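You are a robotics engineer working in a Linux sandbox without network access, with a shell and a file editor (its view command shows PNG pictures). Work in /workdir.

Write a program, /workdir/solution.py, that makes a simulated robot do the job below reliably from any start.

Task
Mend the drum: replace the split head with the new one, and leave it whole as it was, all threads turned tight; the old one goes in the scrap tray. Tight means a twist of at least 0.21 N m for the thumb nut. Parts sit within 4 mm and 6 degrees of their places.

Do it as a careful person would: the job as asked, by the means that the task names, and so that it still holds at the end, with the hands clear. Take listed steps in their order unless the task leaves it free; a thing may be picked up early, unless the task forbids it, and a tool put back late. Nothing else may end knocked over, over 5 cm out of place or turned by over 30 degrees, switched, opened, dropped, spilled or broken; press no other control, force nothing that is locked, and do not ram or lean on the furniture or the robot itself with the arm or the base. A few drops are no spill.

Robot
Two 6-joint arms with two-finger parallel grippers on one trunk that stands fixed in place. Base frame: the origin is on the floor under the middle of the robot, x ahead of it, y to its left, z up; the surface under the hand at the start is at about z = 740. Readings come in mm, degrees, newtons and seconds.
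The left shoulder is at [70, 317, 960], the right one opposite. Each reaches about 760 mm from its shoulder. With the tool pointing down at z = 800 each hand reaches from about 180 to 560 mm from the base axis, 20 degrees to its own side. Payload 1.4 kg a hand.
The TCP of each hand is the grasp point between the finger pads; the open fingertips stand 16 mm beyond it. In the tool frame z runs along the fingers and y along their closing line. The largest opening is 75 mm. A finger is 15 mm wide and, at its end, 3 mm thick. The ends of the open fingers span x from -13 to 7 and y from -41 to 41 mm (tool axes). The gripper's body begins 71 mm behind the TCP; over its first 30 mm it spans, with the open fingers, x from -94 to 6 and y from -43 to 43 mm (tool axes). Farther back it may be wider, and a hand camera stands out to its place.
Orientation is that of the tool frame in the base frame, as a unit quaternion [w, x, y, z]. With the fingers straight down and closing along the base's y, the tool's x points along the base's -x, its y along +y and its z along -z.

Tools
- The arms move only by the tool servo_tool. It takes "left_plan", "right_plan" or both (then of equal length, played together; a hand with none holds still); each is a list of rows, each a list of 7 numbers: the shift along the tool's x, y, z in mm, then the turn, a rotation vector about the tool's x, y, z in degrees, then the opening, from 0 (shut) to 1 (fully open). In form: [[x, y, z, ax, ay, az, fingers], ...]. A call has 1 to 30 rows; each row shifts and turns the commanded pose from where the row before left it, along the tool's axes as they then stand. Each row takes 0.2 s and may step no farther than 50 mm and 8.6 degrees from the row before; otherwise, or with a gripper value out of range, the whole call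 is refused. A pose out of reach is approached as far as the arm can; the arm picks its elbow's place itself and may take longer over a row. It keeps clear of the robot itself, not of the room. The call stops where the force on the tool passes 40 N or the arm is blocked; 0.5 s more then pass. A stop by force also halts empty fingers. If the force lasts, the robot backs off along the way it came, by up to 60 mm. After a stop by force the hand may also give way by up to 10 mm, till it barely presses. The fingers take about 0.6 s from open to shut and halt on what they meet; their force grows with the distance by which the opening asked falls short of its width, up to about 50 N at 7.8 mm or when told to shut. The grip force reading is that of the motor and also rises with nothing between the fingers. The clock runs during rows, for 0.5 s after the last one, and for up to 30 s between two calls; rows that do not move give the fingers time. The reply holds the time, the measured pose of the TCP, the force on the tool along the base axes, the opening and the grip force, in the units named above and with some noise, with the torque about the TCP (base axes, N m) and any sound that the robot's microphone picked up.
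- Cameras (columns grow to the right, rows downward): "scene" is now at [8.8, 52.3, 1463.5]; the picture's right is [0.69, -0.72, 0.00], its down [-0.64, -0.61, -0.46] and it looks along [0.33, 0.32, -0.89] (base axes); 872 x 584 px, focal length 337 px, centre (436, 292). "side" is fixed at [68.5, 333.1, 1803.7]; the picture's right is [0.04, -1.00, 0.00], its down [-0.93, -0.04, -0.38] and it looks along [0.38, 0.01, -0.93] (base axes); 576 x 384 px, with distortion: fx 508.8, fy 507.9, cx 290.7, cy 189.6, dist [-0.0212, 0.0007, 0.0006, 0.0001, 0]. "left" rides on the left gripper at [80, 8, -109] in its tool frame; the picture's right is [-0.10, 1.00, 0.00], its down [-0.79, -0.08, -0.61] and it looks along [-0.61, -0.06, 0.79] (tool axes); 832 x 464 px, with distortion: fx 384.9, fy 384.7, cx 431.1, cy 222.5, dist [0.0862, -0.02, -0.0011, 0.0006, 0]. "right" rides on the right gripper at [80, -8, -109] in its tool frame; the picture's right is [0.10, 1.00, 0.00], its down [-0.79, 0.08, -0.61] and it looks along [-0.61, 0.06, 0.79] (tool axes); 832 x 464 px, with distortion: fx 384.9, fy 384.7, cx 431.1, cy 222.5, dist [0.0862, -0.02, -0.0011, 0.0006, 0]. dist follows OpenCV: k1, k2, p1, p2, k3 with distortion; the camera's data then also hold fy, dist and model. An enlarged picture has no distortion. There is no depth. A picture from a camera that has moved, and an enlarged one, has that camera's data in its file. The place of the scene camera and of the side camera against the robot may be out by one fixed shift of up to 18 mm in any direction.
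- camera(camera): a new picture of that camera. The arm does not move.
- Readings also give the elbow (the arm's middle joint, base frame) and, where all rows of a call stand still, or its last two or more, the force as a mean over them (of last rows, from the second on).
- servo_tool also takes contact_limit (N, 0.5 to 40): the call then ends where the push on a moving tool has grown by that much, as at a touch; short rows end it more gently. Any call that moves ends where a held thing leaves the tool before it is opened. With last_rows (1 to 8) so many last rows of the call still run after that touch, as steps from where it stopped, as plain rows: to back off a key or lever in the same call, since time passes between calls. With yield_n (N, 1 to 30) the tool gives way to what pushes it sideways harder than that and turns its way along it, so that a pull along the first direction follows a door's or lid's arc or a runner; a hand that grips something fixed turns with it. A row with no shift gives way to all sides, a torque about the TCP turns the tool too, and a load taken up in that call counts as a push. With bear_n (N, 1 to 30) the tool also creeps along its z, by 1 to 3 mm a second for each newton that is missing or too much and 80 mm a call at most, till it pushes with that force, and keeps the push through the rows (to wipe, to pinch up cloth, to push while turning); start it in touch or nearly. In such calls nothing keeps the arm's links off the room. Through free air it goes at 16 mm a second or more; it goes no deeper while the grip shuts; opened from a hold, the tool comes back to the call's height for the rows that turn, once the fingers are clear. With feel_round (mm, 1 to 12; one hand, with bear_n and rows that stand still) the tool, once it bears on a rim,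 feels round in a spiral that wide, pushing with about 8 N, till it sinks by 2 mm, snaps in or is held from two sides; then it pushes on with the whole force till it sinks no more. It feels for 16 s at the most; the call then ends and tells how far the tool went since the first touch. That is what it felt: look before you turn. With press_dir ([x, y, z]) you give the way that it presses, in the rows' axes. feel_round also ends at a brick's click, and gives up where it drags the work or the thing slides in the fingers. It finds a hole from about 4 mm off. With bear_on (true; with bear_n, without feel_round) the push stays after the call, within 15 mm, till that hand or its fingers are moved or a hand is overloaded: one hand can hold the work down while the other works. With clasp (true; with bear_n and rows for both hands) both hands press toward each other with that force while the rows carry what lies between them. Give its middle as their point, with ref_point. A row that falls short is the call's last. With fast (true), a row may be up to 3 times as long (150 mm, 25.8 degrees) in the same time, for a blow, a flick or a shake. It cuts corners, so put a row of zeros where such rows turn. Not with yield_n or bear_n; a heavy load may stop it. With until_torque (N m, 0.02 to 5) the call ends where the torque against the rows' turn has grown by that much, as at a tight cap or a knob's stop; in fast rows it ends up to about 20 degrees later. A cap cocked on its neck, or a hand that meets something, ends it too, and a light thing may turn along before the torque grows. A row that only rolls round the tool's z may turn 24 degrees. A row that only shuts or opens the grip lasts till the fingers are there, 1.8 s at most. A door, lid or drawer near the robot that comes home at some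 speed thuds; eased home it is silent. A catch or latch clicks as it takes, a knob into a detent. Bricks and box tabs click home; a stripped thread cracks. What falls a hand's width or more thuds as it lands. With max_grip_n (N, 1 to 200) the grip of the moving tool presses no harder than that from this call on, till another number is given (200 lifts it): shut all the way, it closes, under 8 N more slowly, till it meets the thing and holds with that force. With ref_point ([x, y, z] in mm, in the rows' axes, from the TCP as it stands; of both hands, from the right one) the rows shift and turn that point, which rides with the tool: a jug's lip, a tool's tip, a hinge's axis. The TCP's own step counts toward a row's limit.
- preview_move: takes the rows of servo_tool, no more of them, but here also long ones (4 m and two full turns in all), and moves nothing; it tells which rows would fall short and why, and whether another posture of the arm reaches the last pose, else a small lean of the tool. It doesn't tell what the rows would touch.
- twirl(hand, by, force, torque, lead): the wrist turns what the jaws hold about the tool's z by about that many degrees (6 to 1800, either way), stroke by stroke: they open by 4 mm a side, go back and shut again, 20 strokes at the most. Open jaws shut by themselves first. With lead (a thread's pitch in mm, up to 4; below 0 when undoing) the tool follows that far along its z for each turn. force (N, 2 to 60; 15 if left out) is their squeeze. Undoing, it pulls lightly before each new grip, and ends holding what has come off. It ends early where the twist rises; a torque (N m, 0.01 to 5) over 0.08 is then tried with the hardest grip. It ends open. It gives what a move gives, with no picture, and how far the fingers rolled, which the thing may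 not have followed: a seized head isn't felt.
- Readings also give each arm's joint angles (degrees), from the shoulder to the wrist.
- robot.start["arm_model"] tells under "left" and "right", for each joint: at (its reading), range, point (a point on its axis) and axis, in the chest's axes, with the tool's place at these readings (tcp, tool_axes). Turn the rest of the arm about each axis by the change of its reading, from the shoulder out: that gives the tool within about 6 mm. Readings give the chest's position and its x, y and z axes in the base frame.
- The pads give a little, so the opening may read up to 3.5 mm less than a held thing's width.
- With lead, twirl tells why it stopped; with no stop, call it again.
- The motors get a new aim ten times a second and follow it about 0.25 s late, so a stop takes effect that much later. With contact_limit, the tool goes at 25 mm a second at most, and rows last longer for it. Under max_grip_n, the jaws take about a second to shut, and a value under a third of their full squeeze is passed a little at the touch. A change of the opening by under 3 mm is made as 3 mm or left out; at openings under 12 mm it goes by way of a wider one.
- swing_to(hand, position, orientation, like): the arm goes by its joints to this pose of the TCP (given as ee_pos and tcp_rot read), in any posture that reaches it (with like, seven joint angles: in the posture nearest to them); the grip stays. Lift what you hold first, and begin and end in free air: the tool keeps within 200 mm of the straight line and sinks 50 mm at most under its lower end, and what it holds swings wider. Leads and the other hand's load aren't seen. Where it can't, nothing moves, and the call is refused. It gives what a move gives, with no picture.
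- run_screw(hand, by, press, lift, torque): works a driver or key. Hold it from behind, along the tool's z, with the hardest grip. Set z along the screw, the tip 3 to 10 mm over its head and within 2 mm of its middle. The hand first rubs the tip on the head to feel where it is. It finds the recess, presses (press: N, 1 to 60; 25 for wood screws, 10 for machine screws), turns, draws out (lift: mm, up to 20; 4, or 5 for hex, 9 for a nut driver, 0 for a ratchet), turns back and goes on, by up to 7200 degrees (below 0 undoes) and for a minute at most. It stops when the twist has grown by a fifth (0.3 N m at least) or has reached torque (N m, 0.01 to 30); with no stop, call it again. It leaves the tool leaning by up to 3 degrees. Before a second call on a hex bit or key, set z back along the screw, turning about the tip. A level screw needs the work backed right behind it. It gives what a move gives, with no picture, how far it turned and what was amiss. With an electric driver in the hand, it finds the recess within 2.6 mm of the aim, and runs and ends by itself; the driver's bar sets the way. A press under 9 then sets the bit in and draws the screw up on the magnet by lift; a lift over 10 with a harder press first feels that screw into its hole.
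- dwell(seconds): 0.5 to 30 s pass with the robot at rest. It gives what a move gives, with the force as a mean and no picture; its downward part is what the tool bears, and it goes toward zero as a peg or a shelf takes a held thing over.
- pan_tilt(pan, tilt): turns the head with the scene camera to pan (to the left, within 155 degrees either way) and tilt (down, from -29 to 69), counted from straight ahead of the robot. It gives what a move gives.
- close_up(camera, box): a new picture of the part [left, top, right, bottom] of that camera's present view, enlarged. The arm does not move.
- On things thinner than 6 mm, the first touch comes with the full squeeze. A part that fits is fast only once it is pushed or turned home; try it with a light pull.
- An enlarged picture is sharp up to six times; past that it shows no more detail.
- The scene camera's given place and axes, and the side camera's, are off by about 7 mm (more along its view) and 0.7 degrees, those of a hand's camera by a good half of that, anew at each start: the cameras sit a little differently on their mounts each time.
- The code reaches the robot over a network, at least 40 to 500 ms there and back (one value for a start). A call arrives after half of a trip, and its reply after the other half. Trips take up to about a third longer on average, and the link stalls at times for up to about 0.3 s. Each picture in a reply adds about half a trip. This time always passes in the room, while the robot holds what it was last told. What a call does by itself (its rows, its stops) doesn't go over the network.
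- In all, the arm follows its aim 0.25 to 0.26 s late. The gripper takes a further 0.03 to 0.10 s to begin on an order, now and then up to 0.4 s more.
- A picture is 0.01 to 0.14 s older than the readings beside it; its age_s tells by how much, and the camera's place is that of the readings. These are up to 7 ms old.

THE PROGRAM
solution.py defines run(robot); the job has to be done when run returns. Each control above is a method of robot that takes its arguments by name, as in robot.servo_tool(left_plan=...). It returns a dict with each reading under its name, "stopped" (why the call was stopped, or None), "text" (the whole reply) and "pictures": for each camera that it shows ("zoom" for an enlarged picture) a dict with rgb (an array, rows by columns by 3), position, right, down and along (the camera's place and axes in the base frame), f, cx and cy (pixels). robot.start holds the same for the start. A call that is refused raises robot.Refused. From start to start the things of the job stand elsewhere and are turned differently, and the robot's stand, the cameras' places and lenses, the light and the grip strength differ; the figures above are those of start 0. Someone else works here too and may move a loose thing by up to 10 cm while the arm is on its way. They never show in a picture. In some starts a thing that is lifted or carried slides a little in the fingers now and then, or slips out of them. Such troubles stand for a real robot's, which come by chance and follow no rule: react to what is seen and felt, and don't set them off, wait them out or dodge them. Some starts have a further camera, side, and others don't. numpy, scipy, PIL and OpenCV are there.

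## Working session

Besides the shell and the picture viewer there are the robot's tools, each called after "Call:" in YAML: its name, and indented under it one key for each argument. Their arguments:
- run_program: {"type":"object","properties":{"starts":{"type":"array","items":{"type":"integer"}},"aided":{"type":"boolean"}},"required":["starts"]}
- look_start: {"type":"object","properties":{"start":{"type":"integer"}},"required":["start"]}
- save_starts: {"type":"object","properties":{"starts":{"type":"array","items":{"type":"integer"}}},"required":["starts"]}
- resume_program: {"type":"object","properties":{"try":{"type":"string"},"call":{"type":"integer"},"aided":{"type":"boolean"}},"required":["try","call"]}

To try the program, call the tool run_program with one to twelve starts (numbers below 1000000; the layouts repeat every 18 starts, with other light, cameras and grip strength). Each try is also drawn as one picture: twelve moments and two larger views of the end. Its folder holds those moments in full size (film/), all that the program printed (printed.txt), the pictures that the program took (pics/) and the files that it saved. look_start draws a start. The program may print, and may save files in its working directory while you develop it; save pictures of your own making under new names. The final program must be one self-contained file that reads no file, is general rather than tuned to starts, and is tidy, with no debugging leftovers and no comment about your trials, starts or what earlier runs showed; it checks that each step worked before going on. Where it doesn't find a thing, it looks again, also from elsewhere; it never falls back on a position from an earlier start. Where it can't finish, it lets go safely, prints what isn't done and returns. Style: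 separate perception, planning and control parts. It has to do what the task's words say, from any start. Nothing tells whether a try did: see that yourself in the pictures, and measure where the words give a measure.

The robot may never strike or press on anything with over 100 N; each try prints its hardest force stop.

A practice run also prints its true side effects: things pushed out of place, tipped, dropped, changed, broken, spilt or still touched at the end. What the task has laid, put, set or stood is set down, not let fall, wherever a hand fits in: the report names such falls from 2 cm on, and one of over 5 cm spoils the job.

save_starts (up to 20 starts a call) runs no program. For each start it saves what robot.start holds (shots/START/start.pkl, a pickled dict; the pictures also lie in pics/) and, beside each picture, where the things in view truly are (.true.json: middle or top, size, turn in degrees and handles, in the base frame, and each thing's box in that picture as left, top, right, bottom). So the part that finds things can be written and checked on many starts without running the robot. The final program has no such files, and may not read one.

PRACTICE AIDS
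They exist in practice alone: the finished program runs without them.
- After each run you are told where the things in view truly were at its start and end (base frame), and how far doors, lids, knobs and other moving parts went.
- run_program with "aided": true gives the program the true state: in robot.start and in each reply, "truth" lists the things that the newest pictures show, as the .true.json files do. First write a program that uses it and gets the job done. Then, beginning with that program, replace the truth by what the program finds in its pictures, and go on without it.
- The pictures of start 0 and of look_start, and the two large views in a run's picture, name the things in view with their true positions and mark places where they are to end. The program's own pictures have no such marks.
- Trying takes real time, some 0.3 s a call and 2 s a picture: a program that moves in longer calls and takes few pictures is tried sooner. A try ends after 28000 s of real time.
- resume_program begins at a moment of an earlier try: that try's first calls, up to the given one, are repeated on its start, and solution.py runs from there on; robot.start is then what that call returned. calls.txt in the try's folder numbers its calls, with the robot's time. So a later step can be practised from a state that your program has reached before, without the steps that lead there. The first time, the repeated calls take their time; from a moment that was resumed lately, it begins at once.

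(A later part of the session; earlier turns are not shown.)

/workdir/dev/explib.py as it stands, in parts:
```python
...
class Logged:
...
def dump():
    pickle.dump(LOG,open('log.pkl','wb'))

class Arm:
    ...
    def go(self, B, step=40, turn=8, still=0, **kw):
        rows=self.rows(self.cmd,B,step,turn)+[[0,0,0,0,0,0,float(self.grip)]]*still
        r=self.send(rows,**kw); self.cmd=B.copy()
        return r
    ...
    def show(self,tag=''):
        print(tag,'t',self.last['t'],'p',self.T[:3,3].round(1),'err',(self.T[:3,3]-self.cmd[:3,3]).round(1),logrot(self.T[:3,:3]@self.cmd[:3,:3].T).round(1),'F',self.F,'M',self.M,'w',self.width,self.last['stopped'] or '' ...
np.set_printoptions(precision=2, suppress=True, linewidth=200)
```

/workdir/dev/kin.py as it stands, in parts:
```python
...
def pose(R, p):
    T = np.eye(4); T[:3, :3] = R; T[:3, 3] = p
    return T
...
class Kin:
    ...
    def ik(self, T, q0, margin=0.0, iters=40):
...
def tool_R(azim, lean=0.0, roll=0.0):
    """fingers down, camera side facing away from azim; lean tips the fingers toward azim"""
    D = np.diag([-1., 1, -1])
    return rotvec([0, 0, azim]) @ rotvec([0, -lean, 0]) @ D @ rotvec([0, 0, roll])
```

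Call:
run_program:
  starts: [0]
  aided: true

```text
start 0: the program ran to its end; ended at 63 s after 75 calls; force stops 0; side effects: none; picture: runs/003_start0/film.png
truly, at the start (base frame, mm): new head middle [545.0, 660.0, 779.0], turned -63.0 degrees; drum hoop middle [390.0, 350.0, 821.0], turned -90.0 degrees; thumb nut middle [460.0, 280.0, 831.0], turned -90.0 degrees; thumb nut middle [460.0, 420.0, 831.0], turned -90.0 degrees; thumb nut middle [320.0, 420.0, 831.0], turned -90.0 degrees; thumb nut middle [320.0, 280.0, 831.0], turned -90.0 degrees; split head middle [390.0, 350.0, 809.0], turned -90.0 degrees; scrap tray top [451.0, 56.0, 744.0], turned -92.0 degrees; scrap tray middle [451.0, 56.0, 755.0], turned -92.0 degrees; small drum shell middle [390.0, 350.0, 783.0], turned -90.0 degrees
truly, at the end (base frame, mm): new head middle [545.0, 660.0, 779.0], turned -63.0 degrees; drum hoop middle [390.0, 350.0, 821.0], turned -90.0 degrees; thumb nut middle [460.0, 280.0, 831.0], turned -90.0 degrees; thumb nut middle [460.0, 420.0, 831.0], turned -90.0 degrees; thumb nut middle [320.0, 420.0, 831.0], turned -90.0 degrees; thumb nut middle [320.0, 280.0, 831.0], turned -90.0 degrees; split head middle [390.0, 350.0, 809.0], turned -90.0 degrees; scrap tray top [451.0, 56.0, 744.0], turned -92.0 degrees; head rest middle [545.0, 660.0, 762.0], turned -63.0 degrees; small drum shell middle [390.0, 350.0, 783.0], turned -90.0 degrees; scrap tray middle [451.0, 56.0, 755.0], turned -92.0 degrees
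  0.5  0. ] F [-1.2 -0.5  0.4] M [-0.06  0.01  0.  ] w 74.9 
ax1 -1 t 44.2 p [319.8 281.3 879.4] err [-0.2  0.3 -0.6] [-0.2  0.5  0. ] F [ 2.  -0.2 -0.4] M [-0.04  0.   -0.03] w 74.9 
ax1 -1 t 45.0 p [319.9 281.2 879.3] err [-0.1  1.2 -0.7] [-0.2  0.5  0. ] F [3.  0.4 0.2] M [-0.04  0.02 -0.04] w 74.9 
ax1 -1 t 45.9 p [319.6 279.7 879.5] err [-0.4  0.7 -0.5] [-0.2  0.5  0. ] F [1.8 0.8 0.2] M [-0.01 -0.02 -0.03] w 74.9 
ax1 -1 t 46.7 p [319.7 278.2 879.4] err [-0.3  0.2 -0.6] [-0.2  0.5  0. ] F [ 1.8  1.2 -0.5] M [-0.04  0.02 -0.01] w 74.9 
ax1 1 t 47.5 p [319.7 278.3 879.4] err [-0.3 -0.7 -0.6] [-0.2  0.5  0. ] F [-0.4  0.3 -0.7] M [-0.02  0.01 -0.03] w 74.9 
ax1 1 t 48.3 p [319.6 279.1 879.5] err [-0.4 -0.9 -0.5] [-0.2  0.5  0.2] F [ 1.1 -0.8 -0.2] M [-0.01 -0.01  0.04] w 74.9 
ax2 1 t 49.1 p [319.6 279.2 879.5] err [-0.4 -0.8 -1.5] [-0.2  0.5  0.2] F [ 1.3  0.4 -0.6] M [-0.09 -0.01 -0.02] w 74.9 
ax2 1 t 49.9 p [319.4 279.2 879.5] err [-0.6 -0.8 -2.5] [-0.2  0.5  0.2] F [ 1.6 -0.2 -1. ] M [-0.04 -0.03  0.  ] w 74.9 
ax2 1 t 50.7 p [318.7 279.2 879.7] err [-1.3 -0.8 -3.3] [-0.2  0.5  0.2] F [ 0.3  0.7 -0.3] M [-0.05 -0.04 -0.02] w 74.9 
ax2 1 t 51.5 p [318.4 279.2 879.8] err [-1.6 -0.8 -4.2] [-0.1  0.6  0.2] F [-0.7  0.  -2.4] M [-0.09 -0.07  0.  ] w 74.9 
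ax2 -1 t 52.3 p [318.4 279.2 879.8] err [-1.6 -0.8 -3.2] [-0.1  0.6  0.2] F [-0.5  0.  -2.4] M [-0.02 -0.07  0.01] w 74.9 
ax2 -1 t 53.1 p [318.4 279.2 879.8] err [-1.6 -0.8 -2.2] [-0.1  0.6  0.2] F [ 0.7 -0.8 -1.7] M [-0.04 -0.05  0.01] w 74.9 
ax2 -1 t 53.9 p [318.5 279.2 879.7] err [-1.5 -0.8 -1.3] [-0.1  0.6  0.2] F [ 0.9  1.1 -1. ] M [-0.03 -0.02  0.01] w 74.9 
ax2 -1 t 54.7 p [318.5 279.2 879.7] err [-1.5 -0.8 -0.3] [-0.1  0.6  0.2] F [ 1.1 -0.3 -0.7] M [-0.06  0.08 -0.02] w 74.9 
ax2 -1 t 55.5 p [319.8 279.1 879.4] err [-0.2 -0.9  0.4] [-0.2  0.3  0.2] F [0.8 0.  1. ] M [-0.01  0.1   0.  ] w 74.9 
ax2 -1 t 56.3 p [319.8 279.1 879.5] err [-0.2 -0.9  1.5] [-0.2  0.3  0.2] F [ 1.3 -0.6  0.1] M [-0.02  0.05  0.02] w 74.9 
ax2 1 t 57.2 p [319.8 279.1 879.6] err [-0.2 -0.9  0.6] [-0.2  0.3  0.2] F [ 2.  -0.1  0.2] M [-0.02  0.03 -0.01] w 74.9 
ax2 1 t 58.0 p [319.8 279.1 879.5] err [-0.2 -0.9 -0.5] [-0.2  0.3  0.2] F [ 0.7 -0.2 -0.1] M [-0.03 -0.01  0.  ] w 74.9 
head t 61.6 p [497.3 594.9 831.7] err [-2.7 -5.1  1.7] [-0.2  0.7 -0.9] F [-3.9 -2.9  1.5] M [-0.05  0.07 -0.04] w 74.9 
head t 62.7 p [472.1 586.6 795.1] err [ 2.1 -3.4 -4.9] [-0.5  0.5 -0.3] F [ 5.5  2.8 -1.9] M [-0.1   0.02  0.03] w 74.9
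```

```bash
cd /workdir; ls runs/003_start0 runs/003_start0/pics | tr '\n' ' '; head -36 runs/003_start0/printed.txt | cut -c1-150
cat > dev/mont.py <<'EOF'
import sys, cv2, numpy as np
# usage: mont.py out cols width files...
out,cols,w=sys.argv[1],int(sys.argv[2]),int(sys.argv[3]); fs=sys.argv[4:]
ims=[]
for f in fs:
    im=cv2.imread(f); h=int(im.shape[0]*w/im.shape[1]); im=cv2.resize(im,(w,h),interpolation=cv2.INTER_AREA)
    cv2.putText(im,f.split('/')[-1][:-4],(4,14),0,0.5,(0,0,255),1); ims.append(im)
H=max(i.shape[0] for i in ims); ims=[np.pad(i,((0,H-i.shape[0]),(0,0),(0,0))) for i in ims]
while len(ims)%cols: ims.append(np.zeros_like(ims[0]))
cv2.imwrite(out,np.vstack([np.hstack(ims[i:i+cols]) for i in range(0,len(ims),cols)]))
EOF
python3 dev/mont.py view/a.png 3 600 $(ls runs/003_start0/pics/*.png | grep -v 000_)
```

```text
runs/003_start0: calls.txt film film.png log.pkl pics printed.txt solution.py  runs/003_start0/pics: 000_left.json 000_left.png 000_right.json 000_right.png 000_scene.json 000_scene.png 000_side.json 000_side.png 001_left.json 001_left.png 003_left.json 003_left.png 005_left.json 005_left.png 010_left.json 010_left.png 013_left.json 013_left.png 017_left.json 017_left.png 020_left.json 020_left.png 024_left.json 024_left.png 027_left.json 027_left.png 031_left.json 031_left.png 034_left.json 034_left.png 037_left.json 037_left.png 083_left.json 083_left.png 085_left.json 085_left.png 086_zoom.json 086_zoom.png go t 6.7 p [449.2 348.7 953.3] err [-0.8 -1.3  3.3] [-0.5 -0.2 -0.2] F [-9.8 -1.3 -3.7] M [-0.03 -0.04 -0.08] w 74.9 
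  again t 7.5 p [449.5 348.4 952.8] err [-0.5 -1.6  2.8] [-0.3 -0.2 -0.3] F [-7.9 -1.  -3.6] M [-0.03 -0.05 -0.06] w 74.9 
go t 8.7 p [423.4 346.5 898.7] err [ 3.4 -3.5 -1.3] [-0.5  0.5 -0.1] F [ 6.8  1.2 -0.6] M [-0.03  0.04 -0.02] w 74.9 
  again t 9.5 p [421.1 346.2 897.9] err [ 1.1 -3.8 -2.1] [-0.5  0.8 -0.1] F [ 5.3  0.6 -0.4] M [-0.05  0.06  0.01] w 74.9 
go t 11.5 p [421.2 378.5 897.6] err [ 1.2 -1.5 -2.4] [-0.1  0.5 -0.4] F [2.7 0.  0.4] M [-0.02  0.   -0.06] w 74.9 
  again t 12.3 p [421.2 378.6 897.6] err [ 1.2 -1.4 -2.4] [-0.1  0.5 -0.5] F [ 3.1  0.  -0.3] M [-0.04  0.01 -0.01] w 74.9 
go t 15.4 p [420.1 321.9 898.1] err [ 0.1  1.9 -1.9] [-0.   0.5  0.6] F [ 5.   1.2 -0.7] M [0.   0.03 0.07] w 74.9 
  again t 16.2 p [420.1 321.7 898. ] err [ 0.1  1.7 -2. ] [0.  0.6 0.5] F [4.6 0.  0.1] M [-0.01  0.03  0.09] w 74.9 
go t 18.4 p [402.2 350.9 899.6] err [ 2.2  0.9 -0.4] [ 0.3  0.5 -0.4] F [3.9 1.  1.4] M [ 0.07  0.11 -0.07] w 74.9 
  again t 19.2 p [400.5 351.3 899.1] err [ 0.5  1.3 -0.9] [ 0.3  0.7 -0.4] F [ 3.4  0.  -0.3] M [0.07 0.04 0.  ] w 74.9 
go t 20.4 p [335.5 352.5 892.8] err [5.5 2.5 2.8] [ 0.3 -0.   0.6] F [3.  0.  1.4] M [-0.01  0.06  0.06] w 74.9 
  again t 21.2 p [335.3 352.4 892.6] err [5.3 2.4 2.6] [ 0.3 -0.   0.6] F [ 3.7 -0.5  0.6] M [0.   0.02 0.05] w 74.9 
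go t 22.7 p [459.4 417.  881.3] err [-0.6 -3.   1.3] [-0.1 -0.5 -0.8] F [-5.6 -1.5 -1.3] M [ 0.03 -0.11 -0.07] w 74.9 
  again t 23.5 p [459.5 417.1 881.3] err [-0.5 -2.9  1.3] [-0.1 -0.5 -0.8] F [-4.3 -3.  -0.7] M [-0.01 -0.04 -0.01] w 74.9 
go t 25.3 p [321.6 420.  878.9] err [ 1.6  0.  -1.1] [-0.3 -0.1 -0.4] F [-0.8 -0.7 -0.8] M [-0.02 -0.07  0.01] w 74.9 
  again t 26.1 p [321.3 419.8 878.9] err [ 1.3 -0.2 -1.1] [-0.3 -0.1 -0.4] F [ 1.9 -1.3 -0.2] M [-0.01 -0.05  0.  ] w 74.9 
go t 27.7 p [323.  280.6 880. ] err [3.  0.6 0. ] [-0.5  0.1  0.1] F [3.  0.5 0.6] M [ 0.02  0.03 -0.05] w 74.9 
  again t 28.5 p [323.  280.1 880.1] err [3.  0.1 0.1] [-0.2  0.1  0. ] F [ 2.6  0.3 -0.9] M [-0.03 -0.03  0.  ] w 74.9 
ax0 1 t 29.5 p [323.  280.1 880.1] err [2.  0.1 0.1] [-0.2  0.1  0. ] F [ 1.7 -0.1 -0.3] M [-0.03 -0.01 -0.02] w 74.9 
ax0 1 t 30.3 p [323.1 280.1 880.1] err [1.1 0.1 0.1] [-0.2  0.1  0. ] F [-0.3 -0.3  0.6] M [-0.01  0.   -0.04] w 74.9 
ax0 1 t 31.1 p [323.  280.1 880.1] err [0.  0.1 0.1] [-0.2  0.1  0. ] F [ 0.5  1.  -0.6] M [-0.05  0.02 -0.04] w 74.9 
ax0 1 t 31.9 p [323.1 280.2 880.2] err [-0.9  0.2  0.2] [-0.2  0.1  0.1] F [-1.5 -0.2 -0.3] M [-0.07  0.02  0.04] w 74.9 
ax0 -1 t 32.7 p [323.1 280.2 880.2] err [0.1 0.2 0.2] [-0.2  0.1  0.1] F [-1.1  0.1 -0.1] M [-0.02 -0.01  0.  ] w 74.9 
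ax0 -1 t 33.5 p [323.  280.2 880.1] err [1.  0.2 0.1] [-0.2  0.1  0.1] F [0.8 0.3 0.8] M [-0.05 -0.02 -0.03] w 74.9 
ax0 -1 t 34.3 p [322.9 280.  880. ] err [1.9 0.  0. ] [-0.2  0.1  0.1] F [1.8 0.3 0.8] M [-0.04  0.02 -0.04] w 74.9 
ax0 -1 t 35.1 p [321.8 279.6 879.4] err [ 1.8 -0.4 -0.6] [-0.2  0.3  0. ] F [ 3.6 -0.7 -0.2] M [-0.02  0.02 -0.04] w 74.9 
ax0 -1 t 36.0 p [321.3 279.7 879.4] err [ 2.3 -0.3 -0.6] [-0.2  0.3  0. ] F [2.6 0.6 0.2] M [-0.05 -0.02 -0.02] w 74.9 
ax0 -1 t 36.8 p [319.7 279.8 879.3] err [ 1.7 -0.2 -0.7] [-0.2  0.5  0.1] F [ 3.3  0.6 -0.6] M [-0.04  0.02 -0.02] w 74.9 
ax0 1 t 37.6 p [319.7 279.9 879.3] err [ 0.7 -0.1 -0.7] [-0.2  0.5  0.1] F [ 2.8  0.9 -0.1] M [-0.02  0.06 -0.01] w 74.9 
ax0 1 t 38.6 p [319.7 279.9 879.4] err [-0.3 -0.1 -0.6] [-0.2  0.5  0.1] F [-0.4  0.7 -1. ] M [-0.05 -0.03 -0.01] w 74.9 
ax1 1 t 39.4 p [319.7 280.2 879.4] err [-0.3 -0.8 -0.6] [-0.2  0.5  0.1] F [ 1.  -0.3 -0.2] M [-0.03  0.    0.01] w 74.9 
ax1 1 t 40.2 p [319.8 280.9 879.3] err [-0.2 -1.1 -0.7] [-0.2  0.5  0.2] F [ 1.4 -0.8  0.2] M [-0.08  0.01  0.01] w 74.9 
ax1 1 t 41.0 p [319.8 281.2 879.3] err [-0.2 -1.8 -0.7] [-0.2  0.5  0.2] F [ 1.  -1.2 -0.3] M [-0.04  0.02  0.03] w 74.9 
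ax1 1 t 41.8 p [320.1 282.4 879.3] err [ 0.1 -1.6 -0.7] [-0.1  0.5  0.2] F [ 2.9  0.  -1.3] M [-0.03  0.03  0.04] w 74.9 
ax1 -1 t 42.6 p [320.1 282.3 879.3] err [ 0.1 -0.7 -0.7] [-0.1  0.5  0.2] F [ 2.3 -0.1  0.3] M [ 0.   -0.04  0.04] w 74.9 
ax1 -1 t 43.4 p [319.8 281.8 879.3] err [-0.2 -0.2 -0.7] [-0.2  0.5  0. ] F [-1.2 -0.5  0.4] M [-0.06  0.01  0.  ] w 74.9 
```

View /workdir/view/a.png

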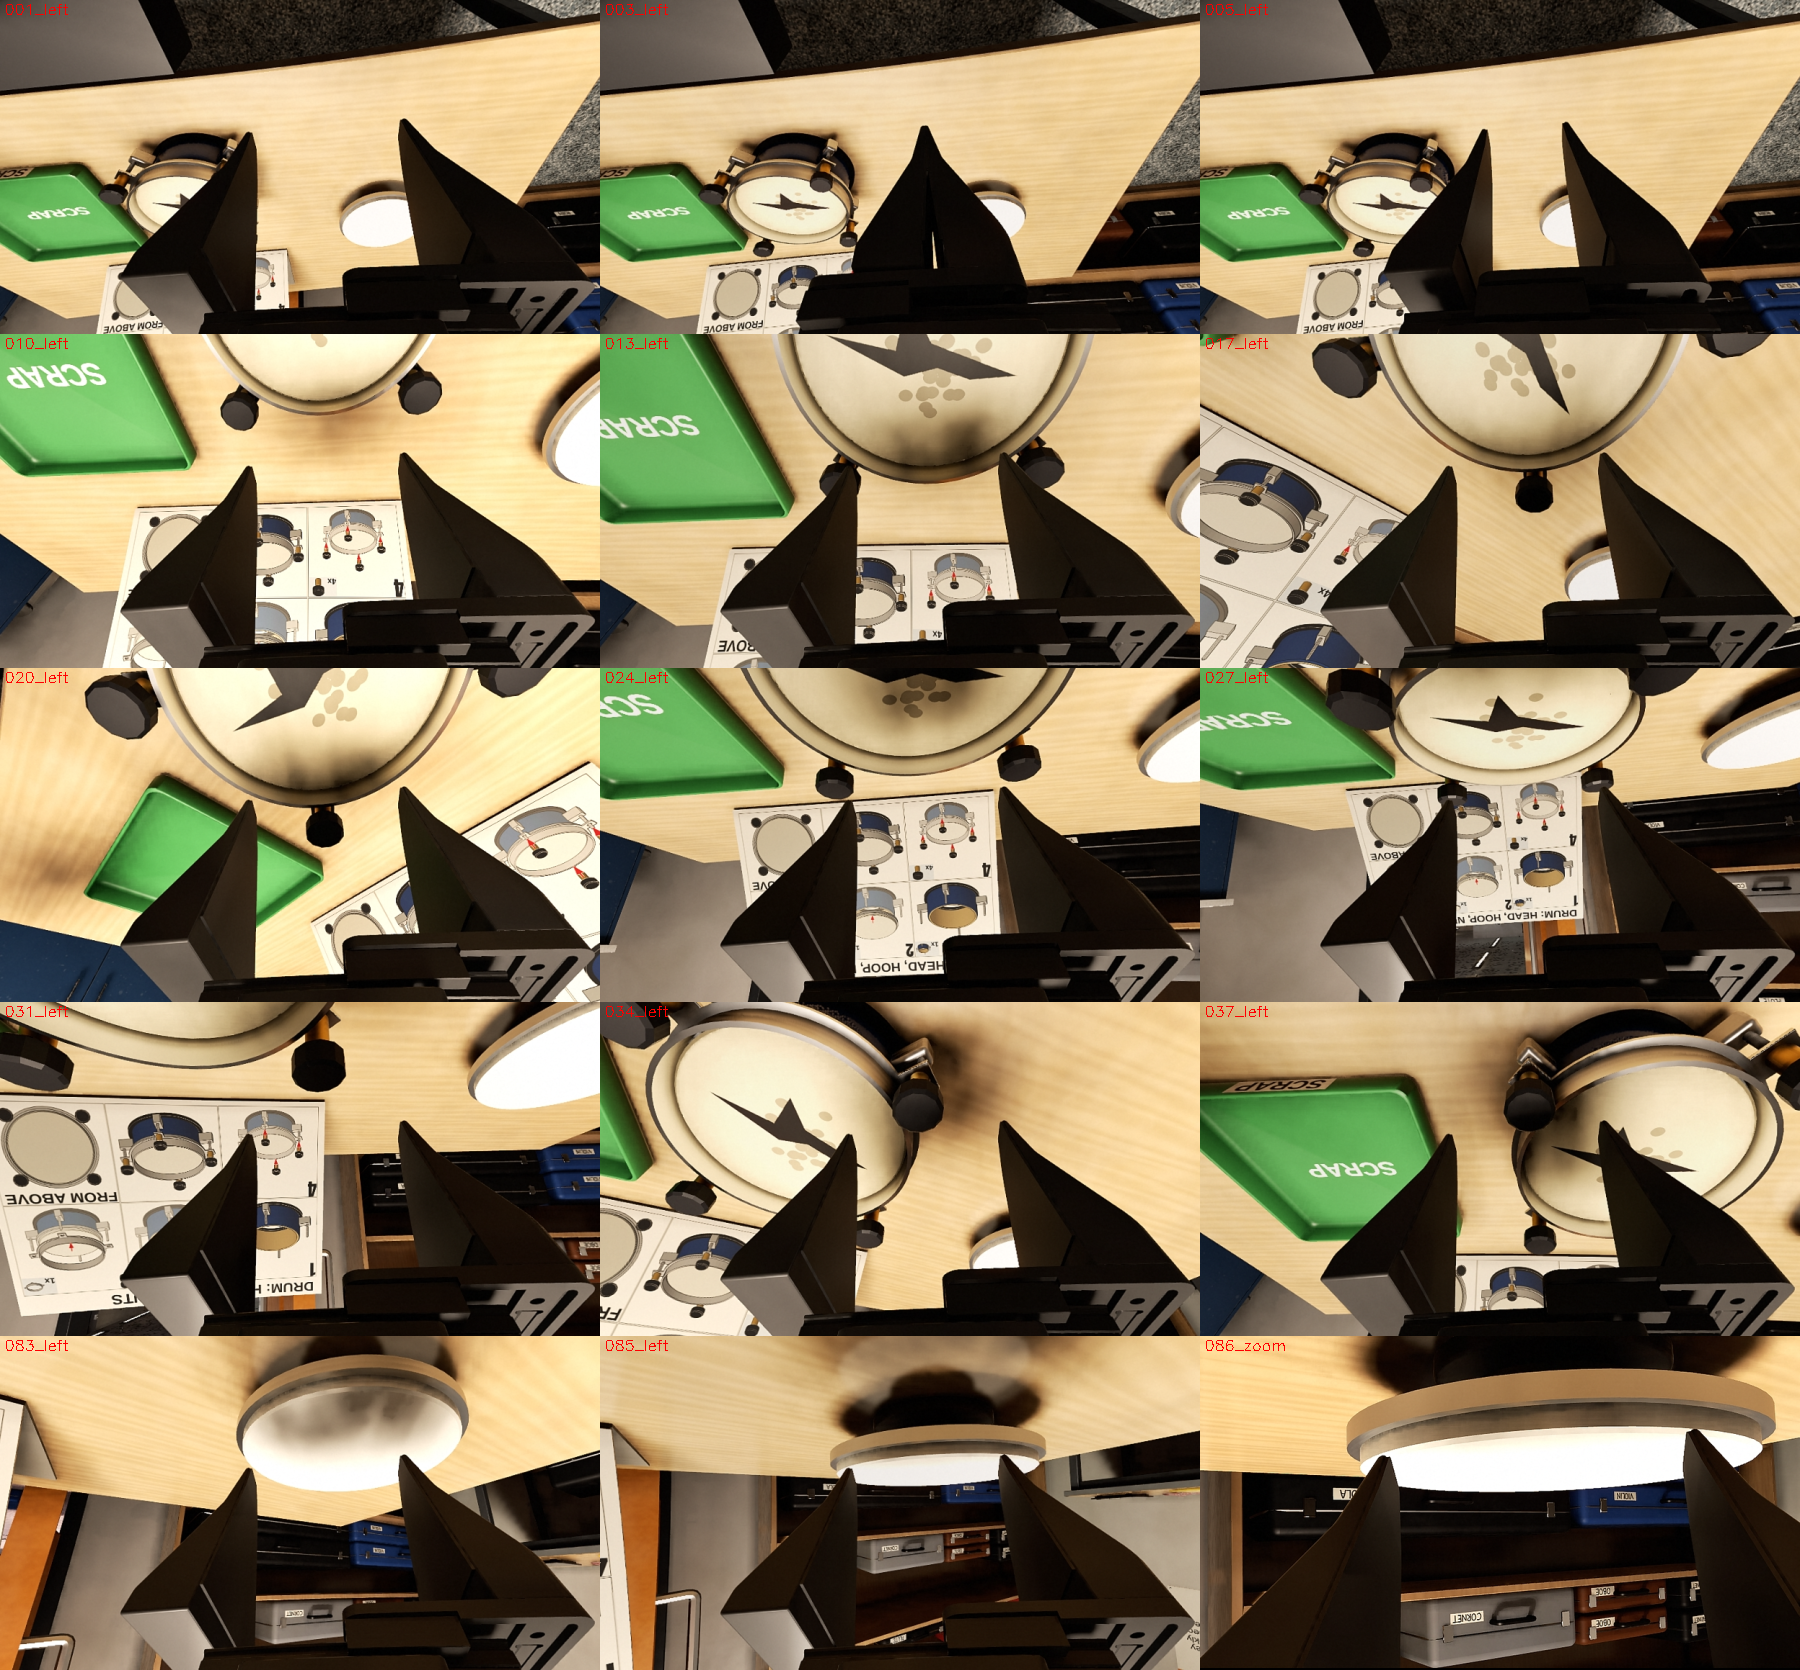

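```bash
cd /workdir; cat >> dev/explib.py <<'EOF'
CAM={'left':np.array([80,8,-109.]),'right':np.array([80,-8,-109.])}
def look_pose(side,target,az,lean,dist,ang=24,roll=0):
    R=tool_R(az,lean,roll); d=np.array([-np.sin(np.radians(ang)),0,np.cos(np.radians(ang))])
    return pose(R,np.array(target)-R@(CAM[side]+dist*d))
_f=open('notes.txt','w')
def note(*a):
    print(*a,file=_f,flush=True)
import builtins
EOF
sed -i 's/        print(tag,/        note(tag,/' dev/explib.py
cat > dev/e2.py <<'EOF'
def run(robot):
    robot=Logged(robot)
    try: main(robot)
    finally: dump()
def main(robot):
    L=Arm(robot,'left'); R=Arm(robot,'right')
    C=np.array([390,350,815.])
    L.go(pose(tool_R(60,0),(200,560,1000)))
    R.go(look_pose('right',(390,350,800),63,50,330,ang=30)); R.show('side')
    robot.camera(camera='right')
    robot.close_up(camera='right',box=[290,70,570,226])
    R.go(look_pose('right',(320,280,815),80,50,190,ang=30)); R.show('side')
    robot.camera(camera='right')
    robot.close_up(camera='right',box=[300,90,560,235])
    R.go(look_pose('right',(320,280,815),80,20,190,ang=30)); R.show('side')
    robot.camera(camera='right')
    robot.close_up(camera='right',box=[300,90,560,235])
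    R.go(pose(tool_R(0,0),(300,-200,1000)))
    L.go(pose(tool_R(0,0),(300,350,1000)))
    rng=np.random.default_rng(0); n=0
    while n<30:
        T=look_pose('left',C+[rng.uniform(-20,20),rng.uniform(-40,40),0],rng.uniform(-100,100),rng.uniform(0,35),rng.uniform(230,330),ang=rng.uniform(22,32),roll=rng.uniform(-15,15))
        q,e=L.kin.ik(T,L.q,4)
        if e>0.5 or T[2,3]<900 or np.abs(q-L.q).max()>80: continue
        n+=1
        L.go(T,still=1); L.show('cal'); robot.camera(camera='left')
EOF
cat dev/kin.py dev/explib.py dev/e2.py > solution.py
```

```text
(no output)
```

Call:
run_program:
  starts: [0]
  aided: true

```text
start 0: the program ran to its end; ended at 69 s after 72 calls; force stops 0; side effects: none; picture: runs/004_start0/film.png
truly, at the start (base frame, mm): new head middle [545.0, 660.0, 779.0], turned -63.0 degrees; drum hoop middle [390.0, 350.0, 821.0], turned -90.0 degrees; thumb nut middle [460.0, 280.0, 831.0], turned -90.0 degrees; thumb nut middle [460.0, 420.0, 831.0], turned -90.0 degrees; thumb nut middle [320.0, 420.0, 831.0], turned -90.0 degrees; thumb nut middle [320.0, 280.0, 831.0], turned -90.0 degrees; split head middle [390.0, 350.0, 809.0], turned -90.0 degrees; scrap tray top [451.0, 56.0, 744.0], turned -92.0 degrees; scrap tray middle [451.0, 56.0, 755.0], turned -92.0 degrees; small drum shell middle [390.0, 350.0, 783.0], turned -90.0 degrees
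truly, at the end (base frame, mm): new head middle [545.0, 660.0, 779.0], turned -63.0 degrees; drum hoop middle [390.0, 350.0, 821.0], turned -90.0 degrees; thumb nut middle [460.0, 280.0, 831.0], turned -90.0 degrees; thumb nut middle [460.0, 420.0, 831.0], turned -90.0 degrees; thumb nut middle [320.0, 420.0, 831.0], turned -90.0 degrees; thumb nut middle [320.0, 280.0, 831.0], turned -90.0 degrees; split head middle [390.0, 350.0, 809.0], turned -90.0 degrees; scrap tray top [451.0, 56.0, 744.0], turned -92.0 degrees; small drum shell middle [390.0, 350.0, 783.0], turned -90.0 degrees; scrap tray middle [451.0, 56.0, 755.0], turned -92.0 degrees; leaflet middle [759.0, 233.0, 873.0], turned -92.0 degrees; head rest middle [545.0, 660.0, 762.0], turned -63.0 degrees
```

```bash
cd /workdir; ls runs/004_start0/pics/*.png | xargs -n1 basename | tr '\n' ' '; python3 dev/mont.py view/a.png 2 832 $(ls runs/004_start0/pics/*zoom.png) $(ls runs/004_start0/pics/*left.png | sed -n 3p)
```

```text
000_left.png 000_right.png 000_scene.png 000_side.png 003_right.png 004_zoom.png 007_right.png 008_zoom.png 010_right.png 011_zoom.png 016_left.png 019_left.png 021_left.png 023_left.png 026_left.png 028_left.png 030_left.png 033_left.png 035_left.png 037_left.png 040_left.png 042_left.png 044_left.png 047_left.png 049_left.png 051_left.png 054_left.png 056_left.png 058_left.png 061_left.png 063_left.png 065_left.png 067_left.png 070_left.png 072_left.png 075_left.png 077_left.png 079_left.png 082_left.png 084_left.png 
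```

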